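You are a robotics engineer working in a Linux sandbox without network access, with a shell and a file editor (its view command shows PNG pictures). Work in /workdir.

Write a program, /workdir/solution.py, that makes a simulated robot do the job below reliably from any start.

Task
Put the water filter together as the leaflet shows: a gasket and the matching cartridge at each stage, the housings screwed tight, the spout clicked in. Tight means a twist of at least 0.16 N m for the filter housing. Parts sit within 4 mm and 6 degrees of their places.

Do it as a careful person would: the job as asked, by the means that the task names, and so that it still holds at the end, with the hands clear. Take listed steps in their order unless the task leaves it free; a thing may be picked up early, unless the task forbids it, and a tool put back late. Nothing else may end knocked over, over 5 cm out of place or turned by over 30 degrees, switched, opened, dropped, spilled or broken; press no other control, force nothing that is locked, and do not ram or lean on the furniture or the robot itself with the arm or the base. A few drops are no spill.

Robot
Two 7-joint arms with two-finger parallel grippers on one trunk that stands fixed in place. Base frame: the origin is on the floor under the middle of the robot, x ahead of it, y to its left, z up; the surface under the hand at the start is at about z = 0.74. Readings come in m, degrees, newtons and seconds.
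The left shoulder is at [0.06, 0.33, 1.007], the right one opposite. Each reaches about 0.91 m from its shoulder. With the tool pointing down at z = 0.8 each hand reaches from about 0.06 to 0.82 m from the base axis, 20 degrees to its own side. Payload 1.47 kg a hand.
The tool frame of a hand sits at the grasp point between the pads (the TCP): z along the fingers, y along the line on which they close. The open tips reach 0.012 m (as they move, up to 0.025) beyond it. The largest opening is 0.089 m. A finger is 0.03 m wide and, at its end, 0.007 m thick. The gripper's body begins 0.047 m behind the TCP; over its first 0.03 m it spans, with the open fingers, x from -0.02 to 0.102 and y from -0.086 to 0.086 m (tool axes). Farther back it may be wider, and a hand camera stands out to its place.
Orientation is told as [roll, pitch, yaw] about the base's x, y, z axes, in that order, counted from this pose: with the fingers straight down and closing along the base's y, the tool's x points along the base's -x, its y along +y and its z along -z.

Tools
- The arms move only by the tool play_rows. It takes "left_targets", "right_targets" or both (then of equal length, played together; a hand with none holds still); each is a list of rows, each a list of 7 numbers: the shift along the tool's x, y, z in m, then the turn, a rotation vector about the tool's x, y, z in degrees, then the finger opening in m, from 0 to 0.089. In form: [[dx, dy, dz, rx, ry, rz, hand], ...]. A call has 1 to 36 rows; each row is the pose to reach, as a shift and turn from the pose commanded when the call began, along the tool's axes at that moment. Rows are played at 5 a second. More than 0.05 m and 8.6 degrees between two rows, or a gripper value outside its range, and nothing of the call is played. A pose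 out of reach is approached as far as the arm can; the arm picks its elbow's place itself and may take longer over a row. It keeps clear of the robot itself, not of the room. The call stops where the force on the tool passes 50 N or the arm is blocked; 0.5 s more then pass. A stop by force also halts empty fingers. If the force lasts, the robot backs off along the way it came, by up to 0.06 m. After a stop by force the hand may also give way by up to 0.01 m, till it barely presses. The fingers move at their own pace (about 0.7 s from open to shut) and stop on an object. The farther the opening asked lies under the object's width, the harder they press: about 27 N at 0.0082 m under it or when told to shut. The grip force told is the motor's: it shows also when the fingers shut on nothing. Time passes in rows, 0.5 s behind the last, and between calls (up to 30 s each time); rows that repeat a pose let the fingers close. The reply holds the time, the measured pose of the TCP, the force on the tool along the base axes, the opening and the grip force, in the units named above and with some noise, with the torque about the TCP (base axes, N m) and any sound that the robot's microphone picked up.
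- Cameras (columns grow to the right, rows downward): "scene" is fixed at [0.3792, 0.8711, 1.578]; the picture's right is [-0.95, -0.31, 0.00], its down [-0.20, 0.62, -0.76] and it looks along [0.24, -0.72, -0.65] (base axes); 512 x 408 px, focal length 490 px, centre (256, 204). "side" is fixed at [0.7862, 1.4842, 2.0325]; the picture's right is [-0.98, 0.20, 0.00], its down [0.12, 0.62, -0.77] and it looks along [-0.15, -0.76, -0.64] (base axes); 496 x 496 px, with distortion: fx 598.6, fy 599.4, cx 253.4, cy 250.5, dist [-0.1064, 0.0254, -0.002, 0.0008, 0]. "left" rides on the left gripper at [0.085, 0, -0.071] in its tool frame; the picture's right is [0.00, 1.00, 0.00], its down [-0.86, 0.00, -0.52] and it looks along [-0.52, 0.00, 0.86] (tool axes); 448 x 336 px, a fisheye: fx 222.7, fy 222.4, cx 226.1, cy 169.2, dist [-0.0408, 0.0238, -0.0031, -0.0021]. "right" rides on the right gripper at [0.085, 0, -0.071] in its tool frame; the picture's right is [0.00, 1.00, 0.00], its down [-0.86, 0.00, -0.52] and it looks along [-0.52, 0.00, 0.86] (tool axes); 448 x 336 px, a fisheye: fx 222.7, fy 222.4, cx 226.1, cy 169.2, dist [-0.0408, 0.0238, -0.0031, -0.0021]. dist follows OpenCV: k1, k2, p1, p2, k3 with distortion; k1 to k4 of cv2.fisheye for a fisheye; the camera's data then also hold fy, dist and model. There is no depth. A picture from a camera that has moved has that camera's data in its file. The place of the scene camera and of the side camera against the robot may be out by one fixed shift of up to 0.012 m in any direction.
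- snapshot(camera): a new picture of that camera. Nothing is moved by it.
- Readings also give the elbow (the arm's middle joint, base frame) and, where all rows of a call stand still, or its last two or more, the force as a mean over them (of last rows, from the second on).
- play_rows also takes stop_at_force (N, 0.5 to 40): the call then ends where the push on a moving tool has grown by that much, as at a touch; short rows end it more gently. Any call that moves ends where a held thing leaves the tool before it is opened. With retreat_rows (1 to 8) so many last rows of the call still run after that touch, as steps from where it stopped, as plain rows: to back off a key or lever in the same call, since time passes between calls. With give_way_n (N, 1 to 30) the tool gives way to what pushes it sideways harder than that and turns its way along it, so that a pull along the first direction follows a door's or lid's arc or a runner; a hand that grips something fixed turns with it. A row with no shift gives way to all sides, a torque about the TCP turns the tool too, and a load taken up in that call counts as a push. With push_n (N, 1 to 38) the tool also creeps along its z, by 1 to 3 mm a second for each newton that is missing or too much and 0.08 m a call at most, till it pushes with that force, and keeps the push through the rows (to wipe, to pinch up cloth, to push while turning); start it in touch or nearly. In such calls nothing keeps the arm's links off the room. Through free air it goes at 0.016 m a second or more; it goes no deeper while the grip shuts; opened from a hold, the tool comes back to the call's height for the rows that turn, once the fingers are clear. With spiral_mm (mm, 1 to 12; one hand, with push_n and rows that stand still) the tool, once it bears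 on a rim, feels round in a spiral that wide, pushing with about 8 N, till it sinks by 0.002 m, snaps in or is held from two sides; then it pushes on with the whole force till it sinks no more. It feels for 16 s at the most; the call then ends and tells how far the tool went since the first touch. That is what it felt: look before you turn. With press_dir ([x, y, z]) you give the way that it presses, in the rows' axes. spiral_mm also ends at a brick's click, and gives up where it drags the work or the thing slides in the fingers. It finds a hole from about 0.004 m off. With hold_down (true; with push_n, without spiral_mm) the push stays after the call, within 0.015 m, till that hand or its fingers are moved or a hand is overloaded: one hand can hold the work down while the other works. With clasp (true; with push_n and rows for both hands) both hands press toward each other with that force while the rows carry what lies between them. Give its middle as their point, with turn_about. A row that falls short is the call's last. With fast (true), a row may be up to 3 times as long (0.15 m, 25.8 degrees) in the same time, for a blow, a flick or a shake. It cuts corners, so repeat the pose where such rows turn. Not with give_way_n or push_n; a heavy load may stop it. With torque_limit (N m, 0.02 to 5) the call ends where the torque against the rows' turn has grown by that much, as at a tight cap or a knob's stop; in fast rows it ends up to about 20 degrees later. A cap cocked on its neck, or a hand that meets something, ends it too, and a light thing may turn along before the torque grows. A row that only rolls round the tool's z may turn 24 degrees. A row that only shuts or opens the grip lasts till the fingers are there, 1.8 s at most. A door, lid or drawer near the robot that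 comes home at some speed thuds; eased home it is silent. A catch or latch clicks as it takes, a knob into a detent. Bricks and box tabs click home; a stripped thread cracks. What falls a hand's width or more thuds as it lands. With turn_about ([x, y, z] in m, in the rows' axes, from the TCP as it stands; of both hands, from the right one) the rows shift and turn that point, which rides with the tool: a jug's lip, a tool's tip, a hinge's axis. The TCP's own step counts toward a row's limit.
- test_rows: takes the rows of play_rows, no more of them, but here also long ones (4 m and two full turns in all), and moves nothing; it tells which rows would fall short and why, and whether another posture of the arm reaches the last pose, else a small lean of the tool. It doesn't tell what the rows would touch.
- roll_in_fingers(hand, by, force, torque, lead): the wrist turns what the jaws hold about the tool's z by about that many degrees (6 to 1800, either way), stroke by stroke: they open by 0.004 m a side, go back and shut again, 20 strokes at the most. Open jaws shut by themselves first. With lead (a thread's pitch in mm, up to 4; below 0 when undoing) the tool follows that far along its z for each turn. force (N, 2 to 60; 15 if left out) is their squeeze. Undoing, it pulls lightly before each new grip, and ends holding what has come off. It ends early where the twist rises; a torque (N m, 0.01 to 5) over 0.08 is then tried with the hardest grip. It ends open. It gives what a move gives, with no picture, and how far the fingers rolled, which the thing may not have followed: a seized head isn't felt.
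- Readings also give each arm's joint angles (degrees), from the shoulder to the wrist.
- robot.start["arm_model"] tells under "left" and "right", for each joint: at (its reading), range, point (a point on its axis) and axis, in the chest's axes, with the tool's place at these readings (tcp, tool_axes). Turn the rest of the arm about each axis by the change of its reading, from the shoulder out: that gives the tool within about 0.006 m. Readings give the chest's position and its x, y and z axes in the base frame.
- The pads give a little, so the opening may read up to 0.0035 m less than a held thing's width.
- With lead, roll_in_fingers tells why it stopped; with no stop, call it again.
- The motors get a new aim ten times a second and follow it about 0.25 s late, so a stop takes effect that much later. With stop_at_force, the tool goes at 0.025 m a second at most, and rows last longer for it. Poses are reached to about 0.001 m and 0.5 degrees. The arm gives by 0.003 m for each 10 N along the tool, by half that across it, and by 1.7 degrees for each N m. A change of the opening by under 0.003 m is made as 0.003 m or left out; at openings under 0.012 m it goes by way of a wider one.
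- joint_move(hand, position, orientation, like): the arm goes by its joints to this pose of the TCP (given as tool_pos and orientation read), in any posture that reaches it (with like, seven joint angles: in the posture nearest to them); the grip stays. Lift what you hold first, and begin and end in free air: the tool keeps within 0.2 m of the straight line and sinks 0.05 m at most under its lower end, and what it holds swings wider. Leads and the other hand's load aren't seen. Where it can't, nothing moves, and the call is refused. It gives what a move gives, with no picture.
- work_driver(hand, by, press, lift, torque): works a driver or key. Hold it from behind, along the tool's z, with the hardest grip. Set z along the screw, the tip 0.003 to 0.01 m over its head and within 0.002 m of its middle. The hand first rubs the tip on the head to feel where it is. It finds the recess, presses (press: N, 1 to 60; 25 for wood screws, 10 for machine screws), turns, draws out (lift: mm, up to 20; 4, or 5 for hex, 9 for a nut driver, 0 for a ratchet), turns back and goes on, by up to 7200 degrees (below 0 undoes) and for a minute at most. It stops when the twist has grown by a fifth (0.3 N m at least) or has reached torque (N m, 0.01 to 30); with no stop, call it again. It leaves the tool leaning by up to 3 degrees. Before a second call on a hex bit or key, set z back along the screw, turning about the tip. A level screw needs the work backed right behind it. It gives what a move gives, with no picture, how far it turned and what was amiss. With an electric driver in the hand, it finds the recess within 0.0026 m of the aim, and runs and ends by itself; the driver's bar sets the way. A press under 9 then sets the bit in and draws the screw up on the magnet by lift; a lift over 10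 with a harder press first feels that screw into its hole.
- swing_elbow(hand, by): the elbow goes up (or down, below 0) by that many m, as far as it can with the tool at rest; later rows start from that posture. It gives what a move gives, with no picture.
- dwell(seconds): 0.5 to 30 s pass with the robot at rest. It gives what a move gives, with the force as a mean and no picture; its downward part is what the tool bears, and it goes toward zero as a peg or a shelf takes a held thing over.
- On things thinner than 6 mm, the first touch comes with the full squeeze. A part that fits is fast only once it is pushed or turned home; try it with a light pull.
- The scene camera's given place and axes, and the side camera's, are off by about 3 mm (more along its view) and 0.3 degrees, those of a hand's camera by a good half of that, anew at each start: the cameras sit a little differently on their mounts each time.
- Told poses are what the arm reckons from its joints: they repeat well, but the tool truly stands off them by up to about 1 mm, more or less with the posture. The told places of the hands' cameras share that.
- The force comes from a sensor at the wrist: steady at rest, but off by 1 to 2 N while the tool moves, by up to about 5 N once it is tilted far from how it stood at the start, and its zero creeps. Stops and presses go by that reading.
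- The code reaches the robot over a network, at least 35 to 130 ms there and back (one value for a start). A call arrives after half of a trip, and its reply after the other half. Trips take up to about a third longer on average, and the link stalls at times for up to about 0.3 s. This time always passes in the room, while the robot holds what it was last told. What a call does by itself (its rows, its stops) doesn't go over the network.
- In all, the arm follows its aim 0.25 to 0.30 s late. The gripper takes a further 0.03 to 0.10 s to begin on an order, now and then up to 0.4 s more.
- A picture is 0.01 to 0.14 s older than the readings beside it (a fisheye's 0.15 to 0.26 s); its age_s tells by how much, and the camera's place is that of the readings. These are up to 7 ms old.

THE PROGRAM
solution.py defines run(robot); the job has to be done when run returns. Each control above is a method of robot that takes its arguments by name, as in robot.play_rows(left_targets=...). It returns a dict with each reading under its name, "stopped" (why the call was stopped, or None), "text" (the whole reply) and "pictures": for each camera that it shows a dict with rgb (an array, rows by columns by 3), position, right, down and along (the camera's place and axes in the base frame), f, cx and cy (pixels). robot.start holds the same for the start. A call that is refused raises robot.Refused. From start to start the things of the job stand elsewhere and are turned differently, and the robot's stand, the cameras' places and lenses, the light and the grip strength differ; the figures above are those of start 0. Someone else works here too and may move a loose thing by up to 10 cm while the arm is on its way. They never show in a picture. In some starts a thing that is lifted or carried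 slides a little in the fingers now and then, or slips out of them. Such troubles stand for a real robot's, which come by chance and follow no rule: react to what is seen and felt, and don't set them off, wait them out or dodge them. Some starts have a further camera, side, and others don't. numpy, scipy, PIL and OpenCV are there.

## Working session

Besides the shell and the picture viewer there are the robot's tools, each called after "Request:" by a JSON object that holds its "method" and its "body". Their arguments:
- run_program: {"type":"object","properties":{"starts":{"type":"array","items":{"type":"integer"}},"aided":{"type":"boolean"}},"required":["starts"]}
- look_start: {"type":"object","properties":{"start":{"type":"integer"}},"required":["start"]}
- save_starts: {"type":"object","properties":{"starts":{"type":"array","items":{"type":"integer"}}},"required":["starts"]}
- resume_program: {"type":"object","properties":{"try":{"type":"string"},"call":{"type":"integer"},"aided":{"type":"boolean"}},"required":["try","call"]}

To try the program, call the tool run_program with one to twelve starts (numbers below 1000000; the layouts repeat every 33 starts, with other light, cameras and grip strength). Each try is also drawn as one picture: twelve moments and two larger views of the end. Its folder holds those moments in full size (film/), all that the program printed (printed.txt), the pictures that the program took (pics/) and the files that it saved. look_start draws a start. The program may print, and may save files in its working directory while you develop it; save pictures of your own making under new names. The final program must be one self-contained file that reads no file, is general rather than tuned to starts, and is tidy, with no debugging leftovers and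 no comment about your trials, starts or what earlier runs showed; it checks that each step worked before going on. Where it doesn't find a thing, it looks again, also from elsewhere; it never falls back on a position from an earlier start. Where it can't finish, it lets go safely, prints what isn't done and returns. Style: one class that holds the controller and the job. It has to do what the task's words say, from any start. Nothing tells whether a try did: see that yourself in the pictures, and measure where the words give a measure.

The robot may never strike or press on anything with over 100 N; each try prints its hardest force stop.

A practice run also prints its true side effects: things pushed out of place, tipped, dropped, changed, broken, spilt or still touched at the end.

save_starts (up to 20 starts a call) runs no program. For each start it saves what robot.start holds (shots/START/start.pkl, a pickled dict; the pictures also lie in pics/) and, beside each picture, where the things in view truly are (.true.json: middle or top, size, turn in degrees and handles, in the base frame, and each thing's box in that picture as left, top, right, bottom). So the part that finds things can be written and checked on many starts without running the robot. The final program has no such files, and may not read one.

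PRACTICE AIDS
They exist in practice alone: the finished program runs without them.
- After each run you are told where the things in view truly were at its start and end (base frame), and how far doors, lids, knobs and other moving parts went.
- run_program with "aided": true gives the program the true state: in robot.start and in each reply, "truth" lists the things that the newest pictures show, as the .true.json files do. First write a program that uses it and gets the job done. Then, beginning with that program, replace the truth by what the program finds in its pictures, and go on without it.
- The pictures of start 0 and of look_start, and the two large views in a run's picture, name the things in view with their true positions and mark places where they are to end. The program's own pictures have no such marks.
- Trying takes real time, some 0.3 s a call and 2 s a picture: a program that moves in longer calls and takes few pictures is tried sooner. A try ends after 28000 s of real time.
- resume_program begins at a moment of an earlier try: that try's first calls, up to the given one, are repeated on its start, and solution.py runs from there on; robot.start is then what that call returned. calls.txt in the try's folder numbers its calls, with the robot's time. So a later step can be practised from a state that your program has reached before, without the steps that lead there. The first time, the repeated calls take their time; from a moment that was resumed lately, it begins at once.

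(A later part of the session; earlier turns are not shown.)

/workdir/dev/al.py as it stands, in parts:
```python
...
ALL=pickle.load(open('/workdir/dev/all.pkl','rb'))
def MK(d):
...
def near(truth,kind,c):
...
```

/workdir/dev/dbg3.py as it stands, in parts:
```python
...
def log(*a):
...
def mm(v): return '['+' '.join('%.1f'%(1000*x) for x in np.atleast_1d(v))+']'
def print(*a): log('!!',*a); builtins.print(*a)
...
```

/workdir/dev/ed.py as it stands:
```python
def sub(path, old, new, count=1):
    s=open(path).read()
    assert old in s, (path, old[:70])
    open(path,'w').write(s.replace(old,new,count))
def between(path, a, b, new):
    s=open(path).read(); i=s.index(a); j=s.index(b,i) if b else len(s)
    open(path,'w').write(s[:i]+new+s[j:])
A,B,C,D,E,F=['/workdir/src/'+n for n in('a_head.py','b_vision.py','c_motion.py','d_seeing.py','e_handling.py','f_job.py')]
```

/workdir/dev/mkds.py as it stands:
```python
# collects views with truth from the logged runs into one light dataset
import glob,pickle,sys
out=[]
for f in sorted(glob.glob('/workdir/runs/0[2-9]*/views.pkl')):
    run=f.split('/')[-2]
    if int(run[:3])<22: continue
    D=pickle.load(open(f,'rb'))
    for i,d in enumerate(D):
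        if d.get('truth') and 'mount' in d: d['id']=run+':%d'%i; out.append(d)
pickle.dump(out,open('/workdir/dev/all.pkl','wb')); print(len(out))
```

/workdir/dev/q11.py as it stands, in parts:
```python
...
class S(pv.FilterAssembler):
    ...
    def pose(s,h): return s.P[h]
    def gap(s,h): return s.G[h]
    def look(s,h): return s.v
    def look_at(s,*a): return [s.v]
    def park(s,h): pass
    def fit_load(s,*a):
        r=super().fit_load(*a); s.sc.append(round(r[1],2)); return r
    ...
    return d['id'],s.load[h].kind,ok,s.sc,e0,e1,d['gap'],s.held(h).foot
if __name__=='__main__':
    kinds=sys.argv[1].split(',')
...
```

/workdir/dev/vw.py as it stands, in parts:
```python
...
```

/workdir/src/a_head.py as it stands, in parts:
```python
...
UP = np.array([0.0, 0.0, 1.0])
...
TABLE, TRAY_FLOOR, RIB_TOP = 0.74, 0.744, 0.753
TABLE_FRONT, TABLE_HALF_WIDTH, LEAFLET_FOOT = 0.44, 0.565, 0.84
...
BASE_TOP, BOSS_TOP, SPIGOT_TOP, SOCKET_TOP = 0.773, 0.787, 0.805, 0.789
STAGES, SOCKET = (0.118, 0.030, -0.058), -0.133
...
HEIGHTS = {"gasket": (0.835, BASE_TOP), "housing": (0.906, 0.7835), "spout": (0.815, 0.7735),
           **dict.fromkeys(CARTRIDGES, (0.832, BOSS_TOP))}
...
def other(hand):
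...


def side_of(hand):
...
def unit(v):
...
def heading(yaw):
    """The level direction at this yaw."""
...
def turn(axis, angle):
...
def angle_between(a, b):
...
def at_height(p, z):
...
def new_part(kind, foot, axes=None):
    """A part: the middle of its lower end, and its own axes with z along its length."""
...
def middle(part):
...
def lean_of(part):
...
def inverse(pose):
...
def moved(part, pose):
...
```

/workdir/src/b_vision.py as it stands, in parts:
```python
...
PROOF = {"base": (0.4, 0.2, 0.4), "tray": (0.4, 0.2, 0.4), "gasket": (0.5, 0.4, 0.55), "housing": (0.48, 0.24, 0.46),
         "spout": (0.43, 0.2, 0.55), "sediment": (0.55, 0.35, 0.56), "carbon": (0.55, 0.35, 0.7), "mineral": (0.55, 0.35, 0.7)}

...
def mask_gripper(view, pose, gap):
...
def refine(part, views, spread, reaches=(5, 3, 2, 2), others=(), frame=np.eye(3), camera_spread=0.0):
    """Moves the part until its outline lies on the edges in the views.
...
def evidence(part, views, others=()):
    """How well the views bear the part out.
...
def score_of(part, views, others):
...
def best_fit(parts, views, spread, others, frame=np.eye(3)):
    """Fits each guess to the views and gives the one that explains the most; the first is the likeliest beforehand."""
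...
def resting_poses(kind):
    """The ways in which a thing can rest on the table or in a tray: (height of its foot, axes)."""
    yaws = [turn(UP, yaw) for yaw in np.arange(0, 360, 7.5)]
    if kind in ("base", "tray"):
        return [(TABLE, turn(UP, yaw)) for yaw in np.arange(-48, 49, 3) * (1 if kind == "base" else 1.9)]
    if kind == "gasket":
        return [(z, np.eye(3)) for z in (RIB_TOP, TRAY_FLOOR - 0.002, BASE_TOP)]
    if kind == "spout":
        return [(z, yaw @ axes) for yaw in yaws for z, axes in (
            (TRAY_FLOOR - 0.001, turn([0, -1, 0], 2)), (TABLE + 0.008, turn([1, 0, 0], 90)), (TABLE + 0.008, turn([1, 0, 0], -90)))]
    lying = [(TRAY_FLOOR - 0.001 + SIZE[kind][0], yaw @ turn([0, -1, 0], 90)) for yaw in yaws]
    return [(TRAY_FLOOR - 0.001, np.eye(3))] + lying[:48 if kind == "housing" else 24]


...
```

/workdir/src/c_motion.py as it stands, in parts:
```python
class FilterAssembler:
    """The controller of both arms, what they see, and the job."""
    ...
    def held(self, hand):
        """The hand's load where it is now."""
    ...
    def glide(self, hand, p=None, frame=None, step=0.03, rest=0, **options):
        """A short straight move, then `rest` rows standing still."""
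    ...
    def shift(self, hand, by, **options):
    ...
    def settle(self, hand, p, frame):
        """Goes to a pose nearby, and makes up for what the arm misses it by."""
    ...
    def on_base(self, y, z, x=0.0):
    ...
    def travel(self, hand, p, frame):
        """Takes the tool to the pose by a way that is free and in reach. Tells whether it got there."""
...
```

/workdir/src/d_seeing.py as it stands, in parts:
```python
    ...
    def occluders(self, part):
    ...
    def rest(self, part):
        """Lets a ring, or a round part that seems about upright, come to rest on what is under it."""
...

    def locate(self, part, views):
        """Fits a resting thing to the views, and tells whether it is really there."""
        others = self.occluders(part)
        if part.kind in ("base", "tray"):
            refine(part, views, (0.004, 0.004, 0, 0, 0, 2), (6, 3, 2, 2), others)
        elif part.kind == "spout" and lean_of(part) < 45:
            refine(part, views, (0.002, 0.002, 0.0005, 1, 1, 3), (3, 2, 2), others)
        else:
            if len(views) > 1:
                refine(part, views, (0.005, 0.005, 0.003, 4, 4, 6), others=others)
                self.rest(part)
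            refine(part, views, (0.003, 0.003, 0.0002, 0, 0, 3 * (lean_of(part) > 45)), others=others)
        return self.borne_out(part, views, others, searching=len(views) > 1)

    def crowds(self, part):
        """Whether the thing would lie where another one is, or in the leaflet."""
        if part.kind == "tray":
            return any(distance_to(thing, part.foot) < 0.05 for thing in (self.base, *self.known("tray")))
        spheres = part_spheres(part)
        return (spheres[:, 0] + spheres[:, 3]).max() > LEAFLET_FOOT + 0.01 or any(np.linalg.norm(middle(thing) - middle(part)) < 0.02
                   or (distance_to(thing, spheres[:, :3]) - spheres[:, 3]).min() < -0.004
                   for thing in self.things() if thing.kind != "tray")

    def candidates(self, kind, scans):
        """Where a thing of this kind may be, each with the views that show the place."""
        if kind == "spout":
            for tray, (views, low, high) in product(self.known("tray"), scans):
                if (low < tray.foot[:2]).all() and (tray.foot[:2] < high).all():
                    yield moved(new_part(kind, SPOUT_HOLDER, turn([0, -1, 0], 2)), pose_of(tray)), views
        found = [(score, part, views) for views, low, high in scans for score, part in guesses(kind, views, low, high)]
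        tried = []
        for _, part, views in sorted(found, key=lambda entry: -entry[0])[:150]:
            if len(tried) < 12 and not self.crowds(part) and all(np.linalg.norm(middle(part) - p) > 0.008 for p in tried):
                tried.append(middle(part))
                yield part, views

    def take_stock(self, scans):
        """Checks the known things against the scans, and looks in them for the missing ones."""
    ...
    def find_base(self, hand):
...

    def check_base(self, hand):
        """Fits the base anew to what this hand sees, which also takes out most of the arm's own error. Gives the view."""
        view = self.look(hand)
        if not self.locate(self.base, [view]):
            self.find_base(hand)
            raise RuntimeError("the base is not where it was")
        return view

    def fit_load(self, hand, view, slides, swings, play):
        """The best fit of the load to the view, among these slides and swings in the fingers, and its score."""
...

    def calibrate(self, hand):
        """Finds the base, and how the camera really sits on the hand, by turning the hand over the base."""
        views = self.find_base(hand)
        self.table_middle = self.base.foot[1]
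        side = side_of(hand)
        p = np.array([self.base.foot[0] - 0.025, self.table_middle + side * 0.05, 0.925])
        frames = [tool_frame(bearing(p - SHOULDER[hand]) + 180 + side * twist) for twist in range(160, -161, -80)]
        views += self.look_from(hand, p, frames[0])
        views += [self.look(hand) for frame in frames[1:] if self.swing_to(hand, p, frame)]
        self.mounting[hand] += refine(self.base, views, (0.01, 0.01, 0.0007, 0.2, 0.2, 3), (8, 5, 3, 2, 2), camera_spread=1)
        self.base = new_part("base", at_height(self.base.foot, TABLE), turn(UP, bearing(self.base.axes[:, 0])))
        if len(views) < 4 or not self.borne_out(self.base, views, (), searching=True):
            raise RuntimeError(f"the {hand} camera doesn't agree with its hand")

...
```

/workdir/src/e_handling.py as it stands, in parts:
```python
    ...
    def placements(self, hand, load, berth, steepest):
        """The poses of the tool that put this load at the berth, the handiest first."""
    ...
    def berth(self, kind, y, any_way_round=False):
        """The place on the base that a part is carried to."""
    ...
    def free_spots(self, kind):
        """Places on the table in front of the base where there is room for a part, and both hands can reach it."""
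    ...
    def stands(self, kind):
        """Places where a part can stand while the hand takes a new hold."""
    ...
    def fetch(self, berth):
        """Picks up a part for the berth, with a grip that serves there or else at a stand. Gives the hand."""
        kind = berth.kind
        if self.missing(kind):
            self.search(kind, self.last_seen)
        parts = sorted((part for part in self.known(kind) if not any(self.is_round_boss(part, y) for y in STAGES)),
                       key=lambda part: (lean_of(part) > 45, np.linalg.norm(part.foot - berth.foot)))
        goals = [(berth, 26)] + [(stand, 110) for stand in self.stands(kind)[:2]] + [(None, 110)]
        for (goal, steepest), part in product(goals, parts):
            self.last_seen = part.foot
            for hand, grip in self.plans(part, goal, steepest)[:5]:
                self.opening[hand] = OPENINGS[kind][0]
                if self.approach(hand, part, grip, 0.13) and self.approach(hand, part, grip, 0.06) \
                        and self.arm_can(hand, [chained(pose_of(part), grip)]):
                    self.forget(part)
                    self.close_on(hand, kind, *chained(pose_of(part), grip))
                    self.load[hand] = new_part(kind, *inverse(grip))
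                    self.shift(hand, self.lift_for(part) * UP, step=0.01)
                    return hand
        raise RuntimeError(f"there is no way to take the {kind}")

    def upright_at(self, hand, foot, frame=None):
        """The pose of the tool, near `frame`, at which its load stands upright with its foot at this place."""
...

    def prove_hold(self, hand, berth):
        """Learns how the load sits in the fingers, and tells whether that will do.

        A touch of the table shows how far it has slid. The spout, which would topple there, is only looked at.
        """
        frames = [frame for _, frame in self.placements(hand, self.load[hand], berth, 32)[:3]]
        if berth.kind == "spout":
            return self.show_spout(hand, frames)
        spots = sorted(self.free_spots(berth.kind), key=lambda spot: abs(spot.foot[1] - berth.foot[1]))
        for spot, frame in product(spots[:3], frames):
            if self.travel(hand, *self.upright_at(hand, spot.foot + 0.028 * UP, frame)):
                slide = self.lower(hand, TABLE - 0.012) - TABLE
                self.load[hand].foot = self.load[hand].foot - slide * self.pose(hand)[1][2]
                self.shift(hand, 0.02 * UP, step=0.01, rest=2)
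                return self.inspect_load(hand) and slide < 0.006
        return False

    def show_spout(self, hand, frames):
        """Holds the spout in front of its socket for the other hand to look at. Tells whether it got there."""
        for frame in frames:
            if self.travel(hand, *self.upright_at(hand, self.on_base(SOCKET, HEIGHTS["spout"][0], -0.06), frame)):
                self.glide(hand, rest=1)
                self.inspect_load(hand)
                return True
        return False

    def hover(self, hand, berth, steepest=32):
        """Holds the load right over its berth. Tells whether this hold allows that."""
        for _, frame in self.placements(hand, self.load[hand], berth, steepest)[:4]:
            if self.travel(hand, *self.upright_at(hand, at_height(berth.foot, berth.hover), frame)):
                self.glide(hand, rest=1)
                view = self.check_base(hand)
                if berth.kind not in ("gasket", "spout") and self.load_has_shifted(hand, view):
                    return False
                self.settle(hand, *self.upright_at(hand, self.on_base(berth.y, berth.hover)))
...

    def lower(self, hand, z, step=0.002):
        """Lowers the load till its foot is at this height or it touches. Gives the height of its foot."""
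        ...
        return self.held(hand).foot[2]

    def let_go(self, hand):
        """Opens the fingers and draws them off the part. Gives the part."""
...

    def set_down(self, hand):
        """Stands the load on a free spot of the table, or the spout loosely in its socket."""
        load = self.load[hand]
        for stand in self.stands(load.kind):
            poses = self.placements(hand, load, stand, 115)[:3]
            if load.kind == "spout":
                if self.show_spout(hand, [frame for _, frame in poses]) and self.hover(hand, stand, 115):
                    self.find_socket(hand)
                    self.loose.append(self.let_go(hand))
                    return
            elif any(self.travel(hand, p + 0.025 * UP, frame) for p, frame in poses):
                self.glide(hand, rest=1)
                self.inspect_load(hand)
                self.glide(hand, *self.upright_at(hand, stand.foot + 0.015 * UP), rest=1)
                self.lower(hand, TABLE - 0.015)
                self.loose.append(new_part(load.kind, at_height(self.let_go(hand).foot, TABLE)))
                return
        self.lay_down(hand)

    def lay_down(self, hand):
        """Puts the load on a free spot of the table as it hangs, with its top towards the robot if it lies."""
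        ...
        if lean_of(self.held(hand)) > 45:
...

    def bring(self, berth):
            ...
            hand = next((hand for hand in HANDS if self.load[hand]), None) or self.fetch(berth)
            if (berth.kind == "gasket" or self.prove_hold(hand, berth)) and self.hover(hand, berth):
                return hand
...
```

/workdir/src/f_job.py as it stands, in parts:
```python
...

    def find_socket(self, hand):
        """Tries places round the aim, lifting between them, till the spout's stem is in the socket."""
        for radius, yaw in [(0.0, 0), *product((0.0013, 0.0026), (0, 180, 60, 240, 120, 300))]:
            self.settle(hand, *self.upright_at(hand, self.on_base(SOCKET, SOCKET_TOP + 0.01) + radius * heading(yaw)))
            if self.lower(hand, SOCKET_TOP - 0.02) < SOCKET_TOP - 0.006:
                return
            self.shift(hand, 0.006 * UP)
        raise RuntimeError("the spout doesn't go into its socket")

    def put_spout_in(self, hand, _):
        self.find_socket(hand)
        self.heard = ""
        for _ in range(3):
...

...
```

View /workdir/view/v1.png

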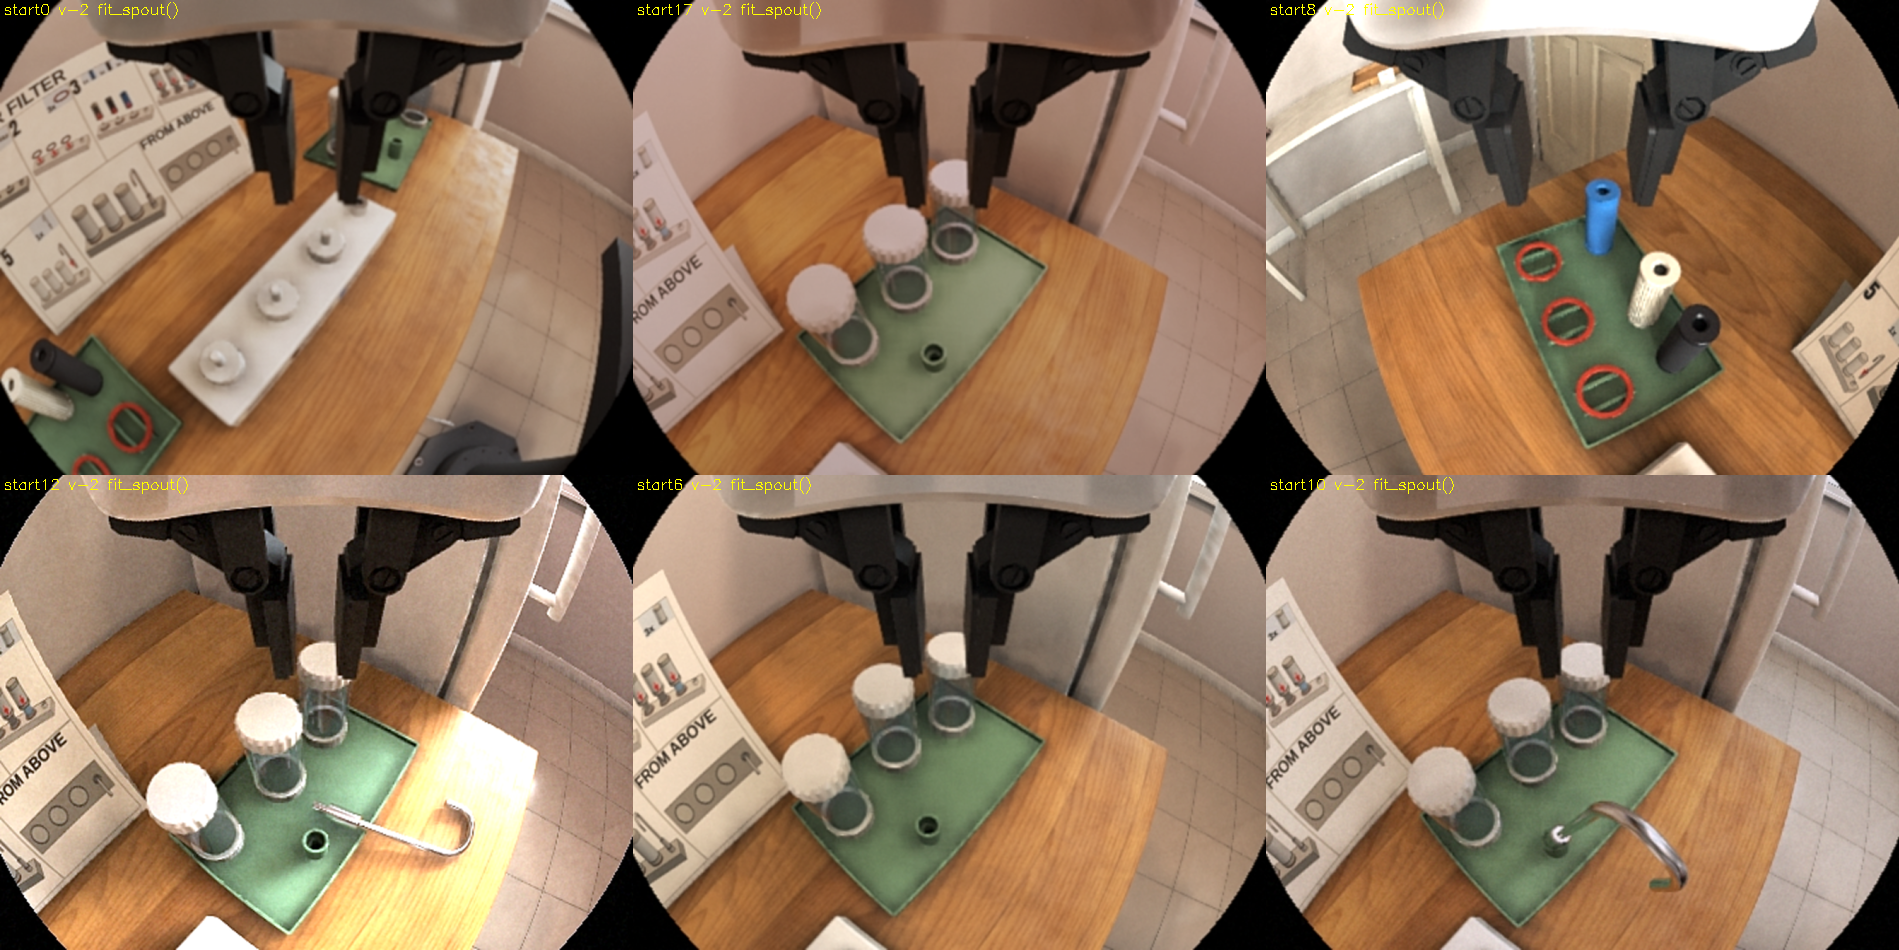

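```bash
cd /workdir; awk '/grip left spout/,0' runs/027_start8/log.txt | grep -v "NO 3" | cut -c1-170 | head -24; python3 dev/vw.py 3d 027_start8:27,28,29,30 027_start17:23,24
```

```text
   145/105 grip left spout lean 35 twist 24 gap 0.0086 28.6 miss [0.2 0.4 0.5] Fz 0.2
   147/106 SET DOWN
       fit_load v28 1 1 score 0.67 err [0.2 0.8 4.6] tilt 3.3/1 yaw -120.2/237.0
       fit_load v28 5 5 score 0.70 err [0.9 0.3 -6.6] tilt 4.3/1 yaw -120.3/237.0
     in hand change True [-4.0 0.1 14.7] [-0.   4.4 -0. ]
     v29 base OK 1 ev 0.21 0.94 0.88 sc 1.38 [645.3 89.1 740.0] err [0.3 1.1 0.0] tilt 0.0/0 yaw -0.1/0.0
   178/128 lower to [769.0] got [645.6 -43.5 782.9] F [-0.4, 0.1, 1.0] gap 0.0086 27.9 lean 55 twist 181
   186/132 STRAIGHTEN left J[58, 18, -28, 131, -9, -24, 16] J[-25, -24, 0, 128, 0, 75, 2]
     v30 spout NO 1 ev 0.98 0.22 -0.10 sc 0.17 [644.8 -44.0 876.3] err [-84.4 83.3 105.4] tilt 0.1/106 yaw -119.5/-66.0
!! Trouble: the spout is not where it was.
     v32 spout NO 2 ev 0.94 0.28 -0.08 sc 0.24 [644.5 -44.8 866.0] err [-126.5 58.2 95.5] tilt 1.1/106 yaw 0.0/-66.0
   201/144 scan (0,) {}
   206/146 STRAIGHTEN right J[-33, 56, 96, 89, -64, 82, -149] J[-2, -33, -10, 134, -6, 78, -143]
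   218/158 scan (-0.35,) {}
     v38 tray OK 3 ev 0.72 0.76 0.86 sc 1.19 [712.7 -244.6 740.0] err [-0.3 1.4 0.0] tilt 0.0/0 yaw -3.9/-4.0
     v38 housing OK 3 ev 0.99 0.77 0.55 sc 1.04 [748.8 -159.7 804.5] err [-0.2 0.3 0.5] tilt 0.0/0
     v38 housing OK 3 ev 0.97 0.76 0.44 sc 0.99 [743.2 -247.4 804.5] err [0.2 0.6 0.5] tilt 0.0/0
     v38 housing OK 3 ev 0.99 0.76 0.43 sc 0.97 [737.0 -335.9 804.5] err [-0.0 0.1 0.5] tilt 0.0/0
   231/169 scan (0.35,) {}
     v41 tray OK 3 ev 0.94 0.98 0.92 sc 1.44 [719.3 422.7 740.0] err [0.3 0.7 0.0] tilt 0.0/0 yaw -9.3/-9.0
     v41 gasket OK 3 ev 0.99 0.82 0.99 sc 1.32 [663.9 343.9 755.0] err [0.9 1.9 -0.0] tilt 0.0/0
     v41 gasket OK 3 ev 0.99 0.74 0.99 sc 1.23 [692.4 516.9 755.0] err [0.4 1.9 -0.0] tilt 0.0/0
     v41 gasket OK 3 ev 0.99 0.76 0.99 sc 1.26 [677.9 429.9 755.0] err [-0.1 0.9 -0.0] tilt 0.0/0
     v41 sediment OK 3 ev 0.99 0.90 0.69 sc 1.24 [755.7 391.3 791.5] err [0.7 1.3 0.5] tilt 0.0/0
```

View /workdir/view/v1.png

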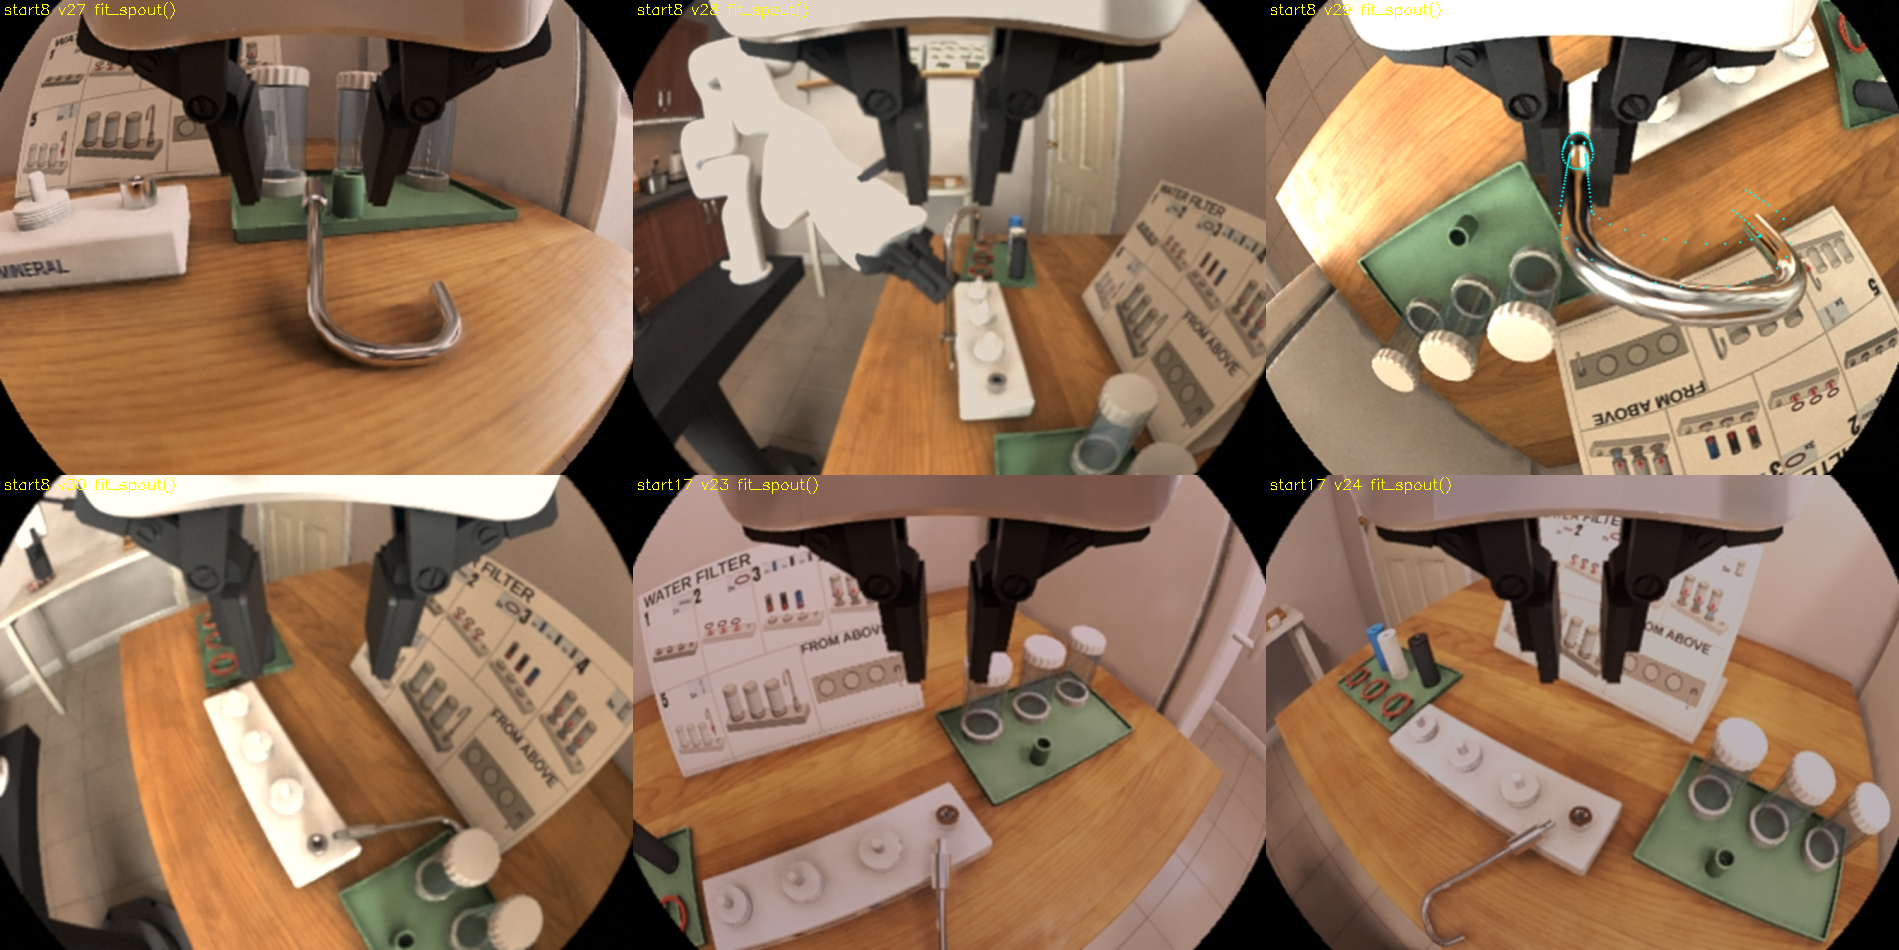

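```bash
cd /workdir/dev; python3 - <<'EOF'
from ed import *
between(B,'''    if kind == "spout":
        return [(z, yaw @ axes)''','''    lying = [''','''    if kind == "spout":
        fallen = [(TABLE + height, turn([1, 0, 0], way * tilt)) for way in (1, -1)
                  for height, tilt in ((0.008, 90), (0.022, 96), (0.036, 100), (0.05, 105), (0.005, 80))]
        return [(z, yaw @ axes) for yaw in yaws for z, axes in [(TRAY_FLOOR + 0.011, turn([0, -1, 0], 16)), *fallen]]
''')
sub(B,'"spout": (0.43, 0.2, 0.55)','"spout": (0.52, 0.35, 0.55)')
between(D,"    def locate(","    def crowds(",'''    def locate(self, part, views):
        """Fits a resting thing to the views, and tells whether it is really there."""
        others, in_holder = self.occluders(part), part.kind == "spout" and lean_of(part) < 6
        if part.kind in ("base", "tray"):
            refine(part, views, (0.004, 0.004, 0, 0, 0, 2), (6, 3, 2, 2), others)
        elif in_holder:
            refine(part, views, (0.002, 0.002, 0.0005, 1, 1, 3), (3, 2, 2), others)
        else:
            if len(views) > 1:
                refine(part, views, (0.005, 0.005, 0.003, 4, 4, 6), others=others)
                self.rest(part)
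            refine(part, views, (0.003, 0.003, 0.0002, 0, 0, 3 * (lean_of(part) > 45)), others=others)
        return self.borne_out(part, views, others, searching=len(views) > 1 and not in_holder)

''')
between(D,"    def fit_load(","    def calibrate(",'''    def fit_load(self, hand, views, slides, swings, play):
        """The best fit of the load to the views, among these slides and swings in the fingers, and its score."""
        (p, frame), others = self.pose(hand), self.things()
        pads, across = p + 0.012 * frame[:, 2], frame[:, 1]
        parts = [moved(self.load[hand], (pads + swung @ (p - pads - slide * UP), swung @ frame))
                 for slide, swung in product(slides, [turn(across, swing) for swing in swings])]
        sideways = unit(np.cross(across, parts[0].axes[:, 2]))
        part = best_fit(parts, views, (0.0025, 0.0007, play, 0.7, 2.5, 0.5), others,
                        np.c_[sideways, across, np.cross(sideways, across)])
        return moved(part, inverse((p, frame))), score_of(part, views, others)

    def load_has_shifted(self, hand, views):
        """Whether the load has plainly slid or swung in the fingers; if so, it is known anew."""
        score = self.fit_load(hand, views, [0], [0], 0.001)[1]
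        if score < PROOF[self.load[hand].kind][2] + 0.1:
            load, better = self.fit_load(hand, views, np.arange(-0.006, 0.031, 0.006), range(-40, 41, 5), 0.003)
            if better > max(score + 0.25, PROOF[load.kind][2]):
                self.load[hand] = load
                return True
        return False

    def inspect_load(self, hand):
        """Finds how the load really sits in the fingers. Tells whether that is about as it was.

        The fingers hide the spout, and the palm a part that is held by its side: the other hand looks at those too.
        """
        load, views = self.load[hand], [self.look(hand)]
        if load.kind == "spout" or angle_between(load.axes[:, 2], -UP) > 35:
            for view in self.look_at(other(hand), middle(self.held(hand)), 58 * side_of(hand), 0.32, 30):
                mask_gripper(view, self.pose(hand), self.gap(hand))
                views.append(view)
            self.park(other(hand))
        shifted = load.kind != "gasket" and self.load_has_shifted(hand, views)
        if load.kind == "gasket":
            fitted, score = self.fit_load(hand, views, (0, 0.005, -0.005), (0, -6, 6, -14, 14), 0.003)
        elif len(views) > 1:
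            fitted, score = self.fit_load(hand, views, (0, -0.006, 0.006, -0.012, 0.012), (0, -3, 3, -7, 7), 0.003)
        else:
            fitted, score = self.fit_load(hand, views, [0], [0], 0.0005)
        if score > PROOF[load.kind][2]:
            self.load[hand] = fitted
        return not shifted

''')
between(E,"    def prove_hold(","    def lower(",'''    def prove_hold(self, hand, berth):
        """Touches the table with the load to learn how far it has slid, and looks how it leans.

        Tells whether the hold is good enough to go on with.
        """
        spots = sorted(self.free_spots(berth.kind), key=lambda spot: abs(spot.foot[1] - berth.foot[1]))
        for spot, (_, frame) in product(spots[:3], self.placements(hand, self.load[hand], berth, 32)[:3]):
            if self.travel(hand, *self.upright_at(hand, spot.foot + 0.028 * UP, frame)):
                slide = self.touch(hand, TABLE)
                self.shift(hand, 0.02 * UP, step=0.01, rest=2)
                return self.inspect_load(hand) and slide < 0.006
        return False

    def hover(self, hand, berth, steepest=32):
        """Holds the load right over its berth. Tells whether this hold allows that."""
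        for _, frame in self.placements(hand, self.load[hand], berth, steepest)[:4]:
            if self.travel(hand, *self.upright_at(hand, at_height(berth.foot, berth.hover), frame)):
                self.glide(hand, rest=1)
                views = self.check_base(hand)
                if berth.kind == "spout":
                    self.inspect_load(hand)
                elif berth.kind != "gasket" and self.load_has_shifted(hand, views):
                    return False
                self.settle(hand, *self.upright_at(hand, self.on_base(berth.y, berth.hover)))
                return True
        return False

    def touch(self, hand, level):
        """Lowers the load onto a surface at this height. Gives how much lower it hangs than was thought."""
        slide = self.lower(hand, level - 0.014) - level
        self.load[hand].foot = self.load[hand].foot - slide * self.pose(hand)[1][2]
        return slide

''')
sub(E,'''(berth.kind == "gasket" or self.prove_hold(hand, berth))''','''(berth.kind in ("gasket", "spout") or self.prove_hold(hand, berth))''')
between(E,"    def set_down(","    def lay_down(",'''    def set_down(self, hand):
        """Stands the load on a free spot of the table, or the spout loosely in its socket."""
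        load = self.load[hand]
        for stand in self.stands(load.kind):
            if load.kind == "spout":
                if self.hover(hand, stand, 115):
                    self.find_socket(hand)
                    self.loose.append(self.let_go(hand))
                    return
            elif any(self.travel(hand, p + 0.025 * UP, frame) for p, frame in self.placements(hand, load, stand, 115)[:3]):
                self.glide(hand, rest=1)
                self.inspect_load(hand)
                self.glide(hand, *self.upright_at(hand, stand.foot + 0.015 * UP), rest=1)
                self.lower(hand, TABLE - 0.015)
                self.loose.append(new_part(load.kind, at_height(self.let_go(hand).foot, TABLE)))
                return
        self.lay_down(hand)

''')
between(D,"    def check_base(","    def fit_load(",'''    def check_base(self, hand):
        """Fits the base anew to what this hand sees, which also takes out most of the arm's own error. Gives the views."""
        views = [self.look(hand)]
        if not self.locate(self.base, views):
            self.find_base(hand)
            raise RuntimeError("the base is not where it was")
        return views

''')
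between(F,"    def find_socket(","    def put_spout_in(",'''    def find_socket(self, hand):
        """Touches the socket's rim with the spout, then tries places round its middle till the stem goes in."""
        self.settle(hand, *self.upright_at(hand, self.on_base(SOCKET, HEIGHTS["spout"][0], -0.009)))
        self.touch(hand, SOCKET_TOP)
        for radius, yaw in [(0.0, 0), *product((0.0013, 0.0026), (0, 180, 60, 240, 120, 300))]:
            self.shift(hand, (SOCKET_TOP + 0.006 - self.held(hand).foot[2]) * UP)
            self.settle(hand, *self.upright_at(hand, self.on_base(SOCKET, SOCKET_TOP + 0.006) + radius * heading(yaw)))
            if self.lower(hand, SOCKET_TOP - 0.02) < SOCKET_TOP - 0.006:
                return
        raise RuntimeError("the spout doesn't go into its socket")

''')
sub(E,'''        raise RuntimeError(f"there is no way to take the {kind}")''','''        self.loose = [thing for thing in self.loose if thing.kind != kind]
        raise RuntimeError(f"there is no way to take the {kind}")''')
sub('/workdir/dev/q11.py',"def look(s,h): return s.v","def look(s,h): return s.v if h==s.d['hand'] else S(s.prev).v")
EOF
python3 mkds.py; cat > q14.py <<'EOF'
# replays the spout searches of the drop trials
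from sv import *
import re
class T(S):
    def missing(s,k): return int(k=='spout')
    def borne_out(s,part,views,others,**k):
        ok=pv.FilterAssembler.borne_out(s,part,views,others,**k)
        if part.kind=='spout':
            t=near(s.truth,'spout',part.foot); e=middle(part)-0.028*part.axes[:,0]-t['centre'] if t else np.ones(3)
            s.rec.append((ok,evidence(part,views,others),e,lean_of(part),t and t['tilt'],s.crowds(part)))
        return False if part.kind=='spout' else ok
def one(job):
    run,n,off,cnt=job
    D=[d for d in ALL if d['id'].startswith(run+':') and int(d['t'].split('/')[1])>n][:cnt]
    if len(D)<2: return job,[]
    things=[SimpleNamespace(**t) for t in D[0]['things']]; base=[t for t in things if t.kind=='base'][0]
    s=T(base,[t for d in D for t in d['truth']]); s.loose=[t for t in things if t.kind not in('base','spout')]
    t=time.time(); s.take_stock([([MK(d) for d in D],np.array([TABLE_FRONT+.02,base.foot[1]+off-.2]),np.array([LEAFLET_FOOT+.02,base.foot[1]+off+.2]))])
    return job+(round(time.time()-t),),s.rec
if __name__=='__main__':
    jobs=[]
    for f in sorted(glob.glob('/workdir/runs/%s/log.txt'%sys.argv[1])):
        txt=open(f).read(); txt=txt[txt.index('DROP'):] if 'DROP' in txt else ''
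        jobs+=[(f.split('/')[-2],int(n),float(o),4 if k else 3) for n,o,k in re.findall(r'/(\d+) scan \(([-\d.]+),\) \{(.*)\}',txt)]
    for job,rec in multiprocessing.Pool(2).map(one,jobs):
        T_=[r for r in rec if np.linalg.norm(r[2])<0.008]; F_=[r for r in rec if np.linalg.norm(r[2])>=0.008]
        f=lambda r:'%s %.2f %.2f %s tilt %.0f/%s%s'%('OK' if r[0] else 'no',*r[1][1:],mm(r[2]),r[3],r[4],' crowded'*int(r[5]))
        k=lambda r:r[1][1]+r[1][2]/2
        print(job,'TRUE',f(max(T_,key=k)) if T_ else '-','| FALSE',f(max(F_,key=k)) if F_ else '-','| first', next((mm(r[2]) for r in rec if r[0] and not r[5]),None))
EOF
OMP_NUM_THREADS=1 timeout 550 python3 q14.py '027*'
```

```text
3458
('027_start0', 86, 0.0, 3, 6) TRUE - | FALSE - | first None
('027_start10', 85, -0.35, 3, 6) TRUE no 0.48 0.35 [1.1 -2.9 -3.9] tilt 17/17 | FALSE no 0.49 0.28 [-56.6 -314.7 -5.5] tilt 18/17 | first None
('027_start12', 205, -0.35, 3, 8) TRUE no 0.38 0.39 [-0.8 -1.2 1.7] tilt 93/96 | FALSE no 0.48 0.47 [217.3 215.9 -1.8] tilt 94/96 crowded | first None
('027_start17', 100, 0.0, 3, 5) TRUE no 0.39 0.66 [-0.1 0.2 1.9] tilt 103/105 | FALSE no 0.23 0.35 [-11.4 68.4 -8.2] tilt 100/105 | first None
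('027_start17', 110, -0.35, 3, 6) TRUE - | FALSE no 0.34 0.31 [41.4 -480.1 76.3] tilt 8/105 | first None
('027_start6', 101, 0.0, 3, 5) TRUE no 0.38 0.51 [0.4 -1.8 2.2] tilt 106/105 | FALSE no 0.35 0.06 [179.1 -0.4 -20.6] tilt 93/105 crowded | first None
('027_start6', 111, -0.35, 3, 8) TRUE - | FALSE no 0.45 0.29 [32.2 -496.1 71.6] tilt 16/105 | first None
('027_start8', 84, -0.35, 3, 7) TRUE OK 0.62 0.73 [-0.7 -0.1 0.3] tilt 95/96 | FALSE no 0.26 0.45 [-45.9 14.8 3.6] tilt 77/96 | first [-0.9 -0.1 1.6]
('027_start8', 144, 0.0, 3, 5) TRUE - | FALSE - | first None
('027_start8', 158, -0.35, 3, 12) TRUE - | FALSE no 0.28 0.27 [-170.7 -391.6 71.9] tilt 12/106 | first None
('027_start8', 169, 0.35, 3, 6) TRUE - | FALSE no 0.45 0.24 [48.2 761.7 68.3] tilt 14/106 | first None
```

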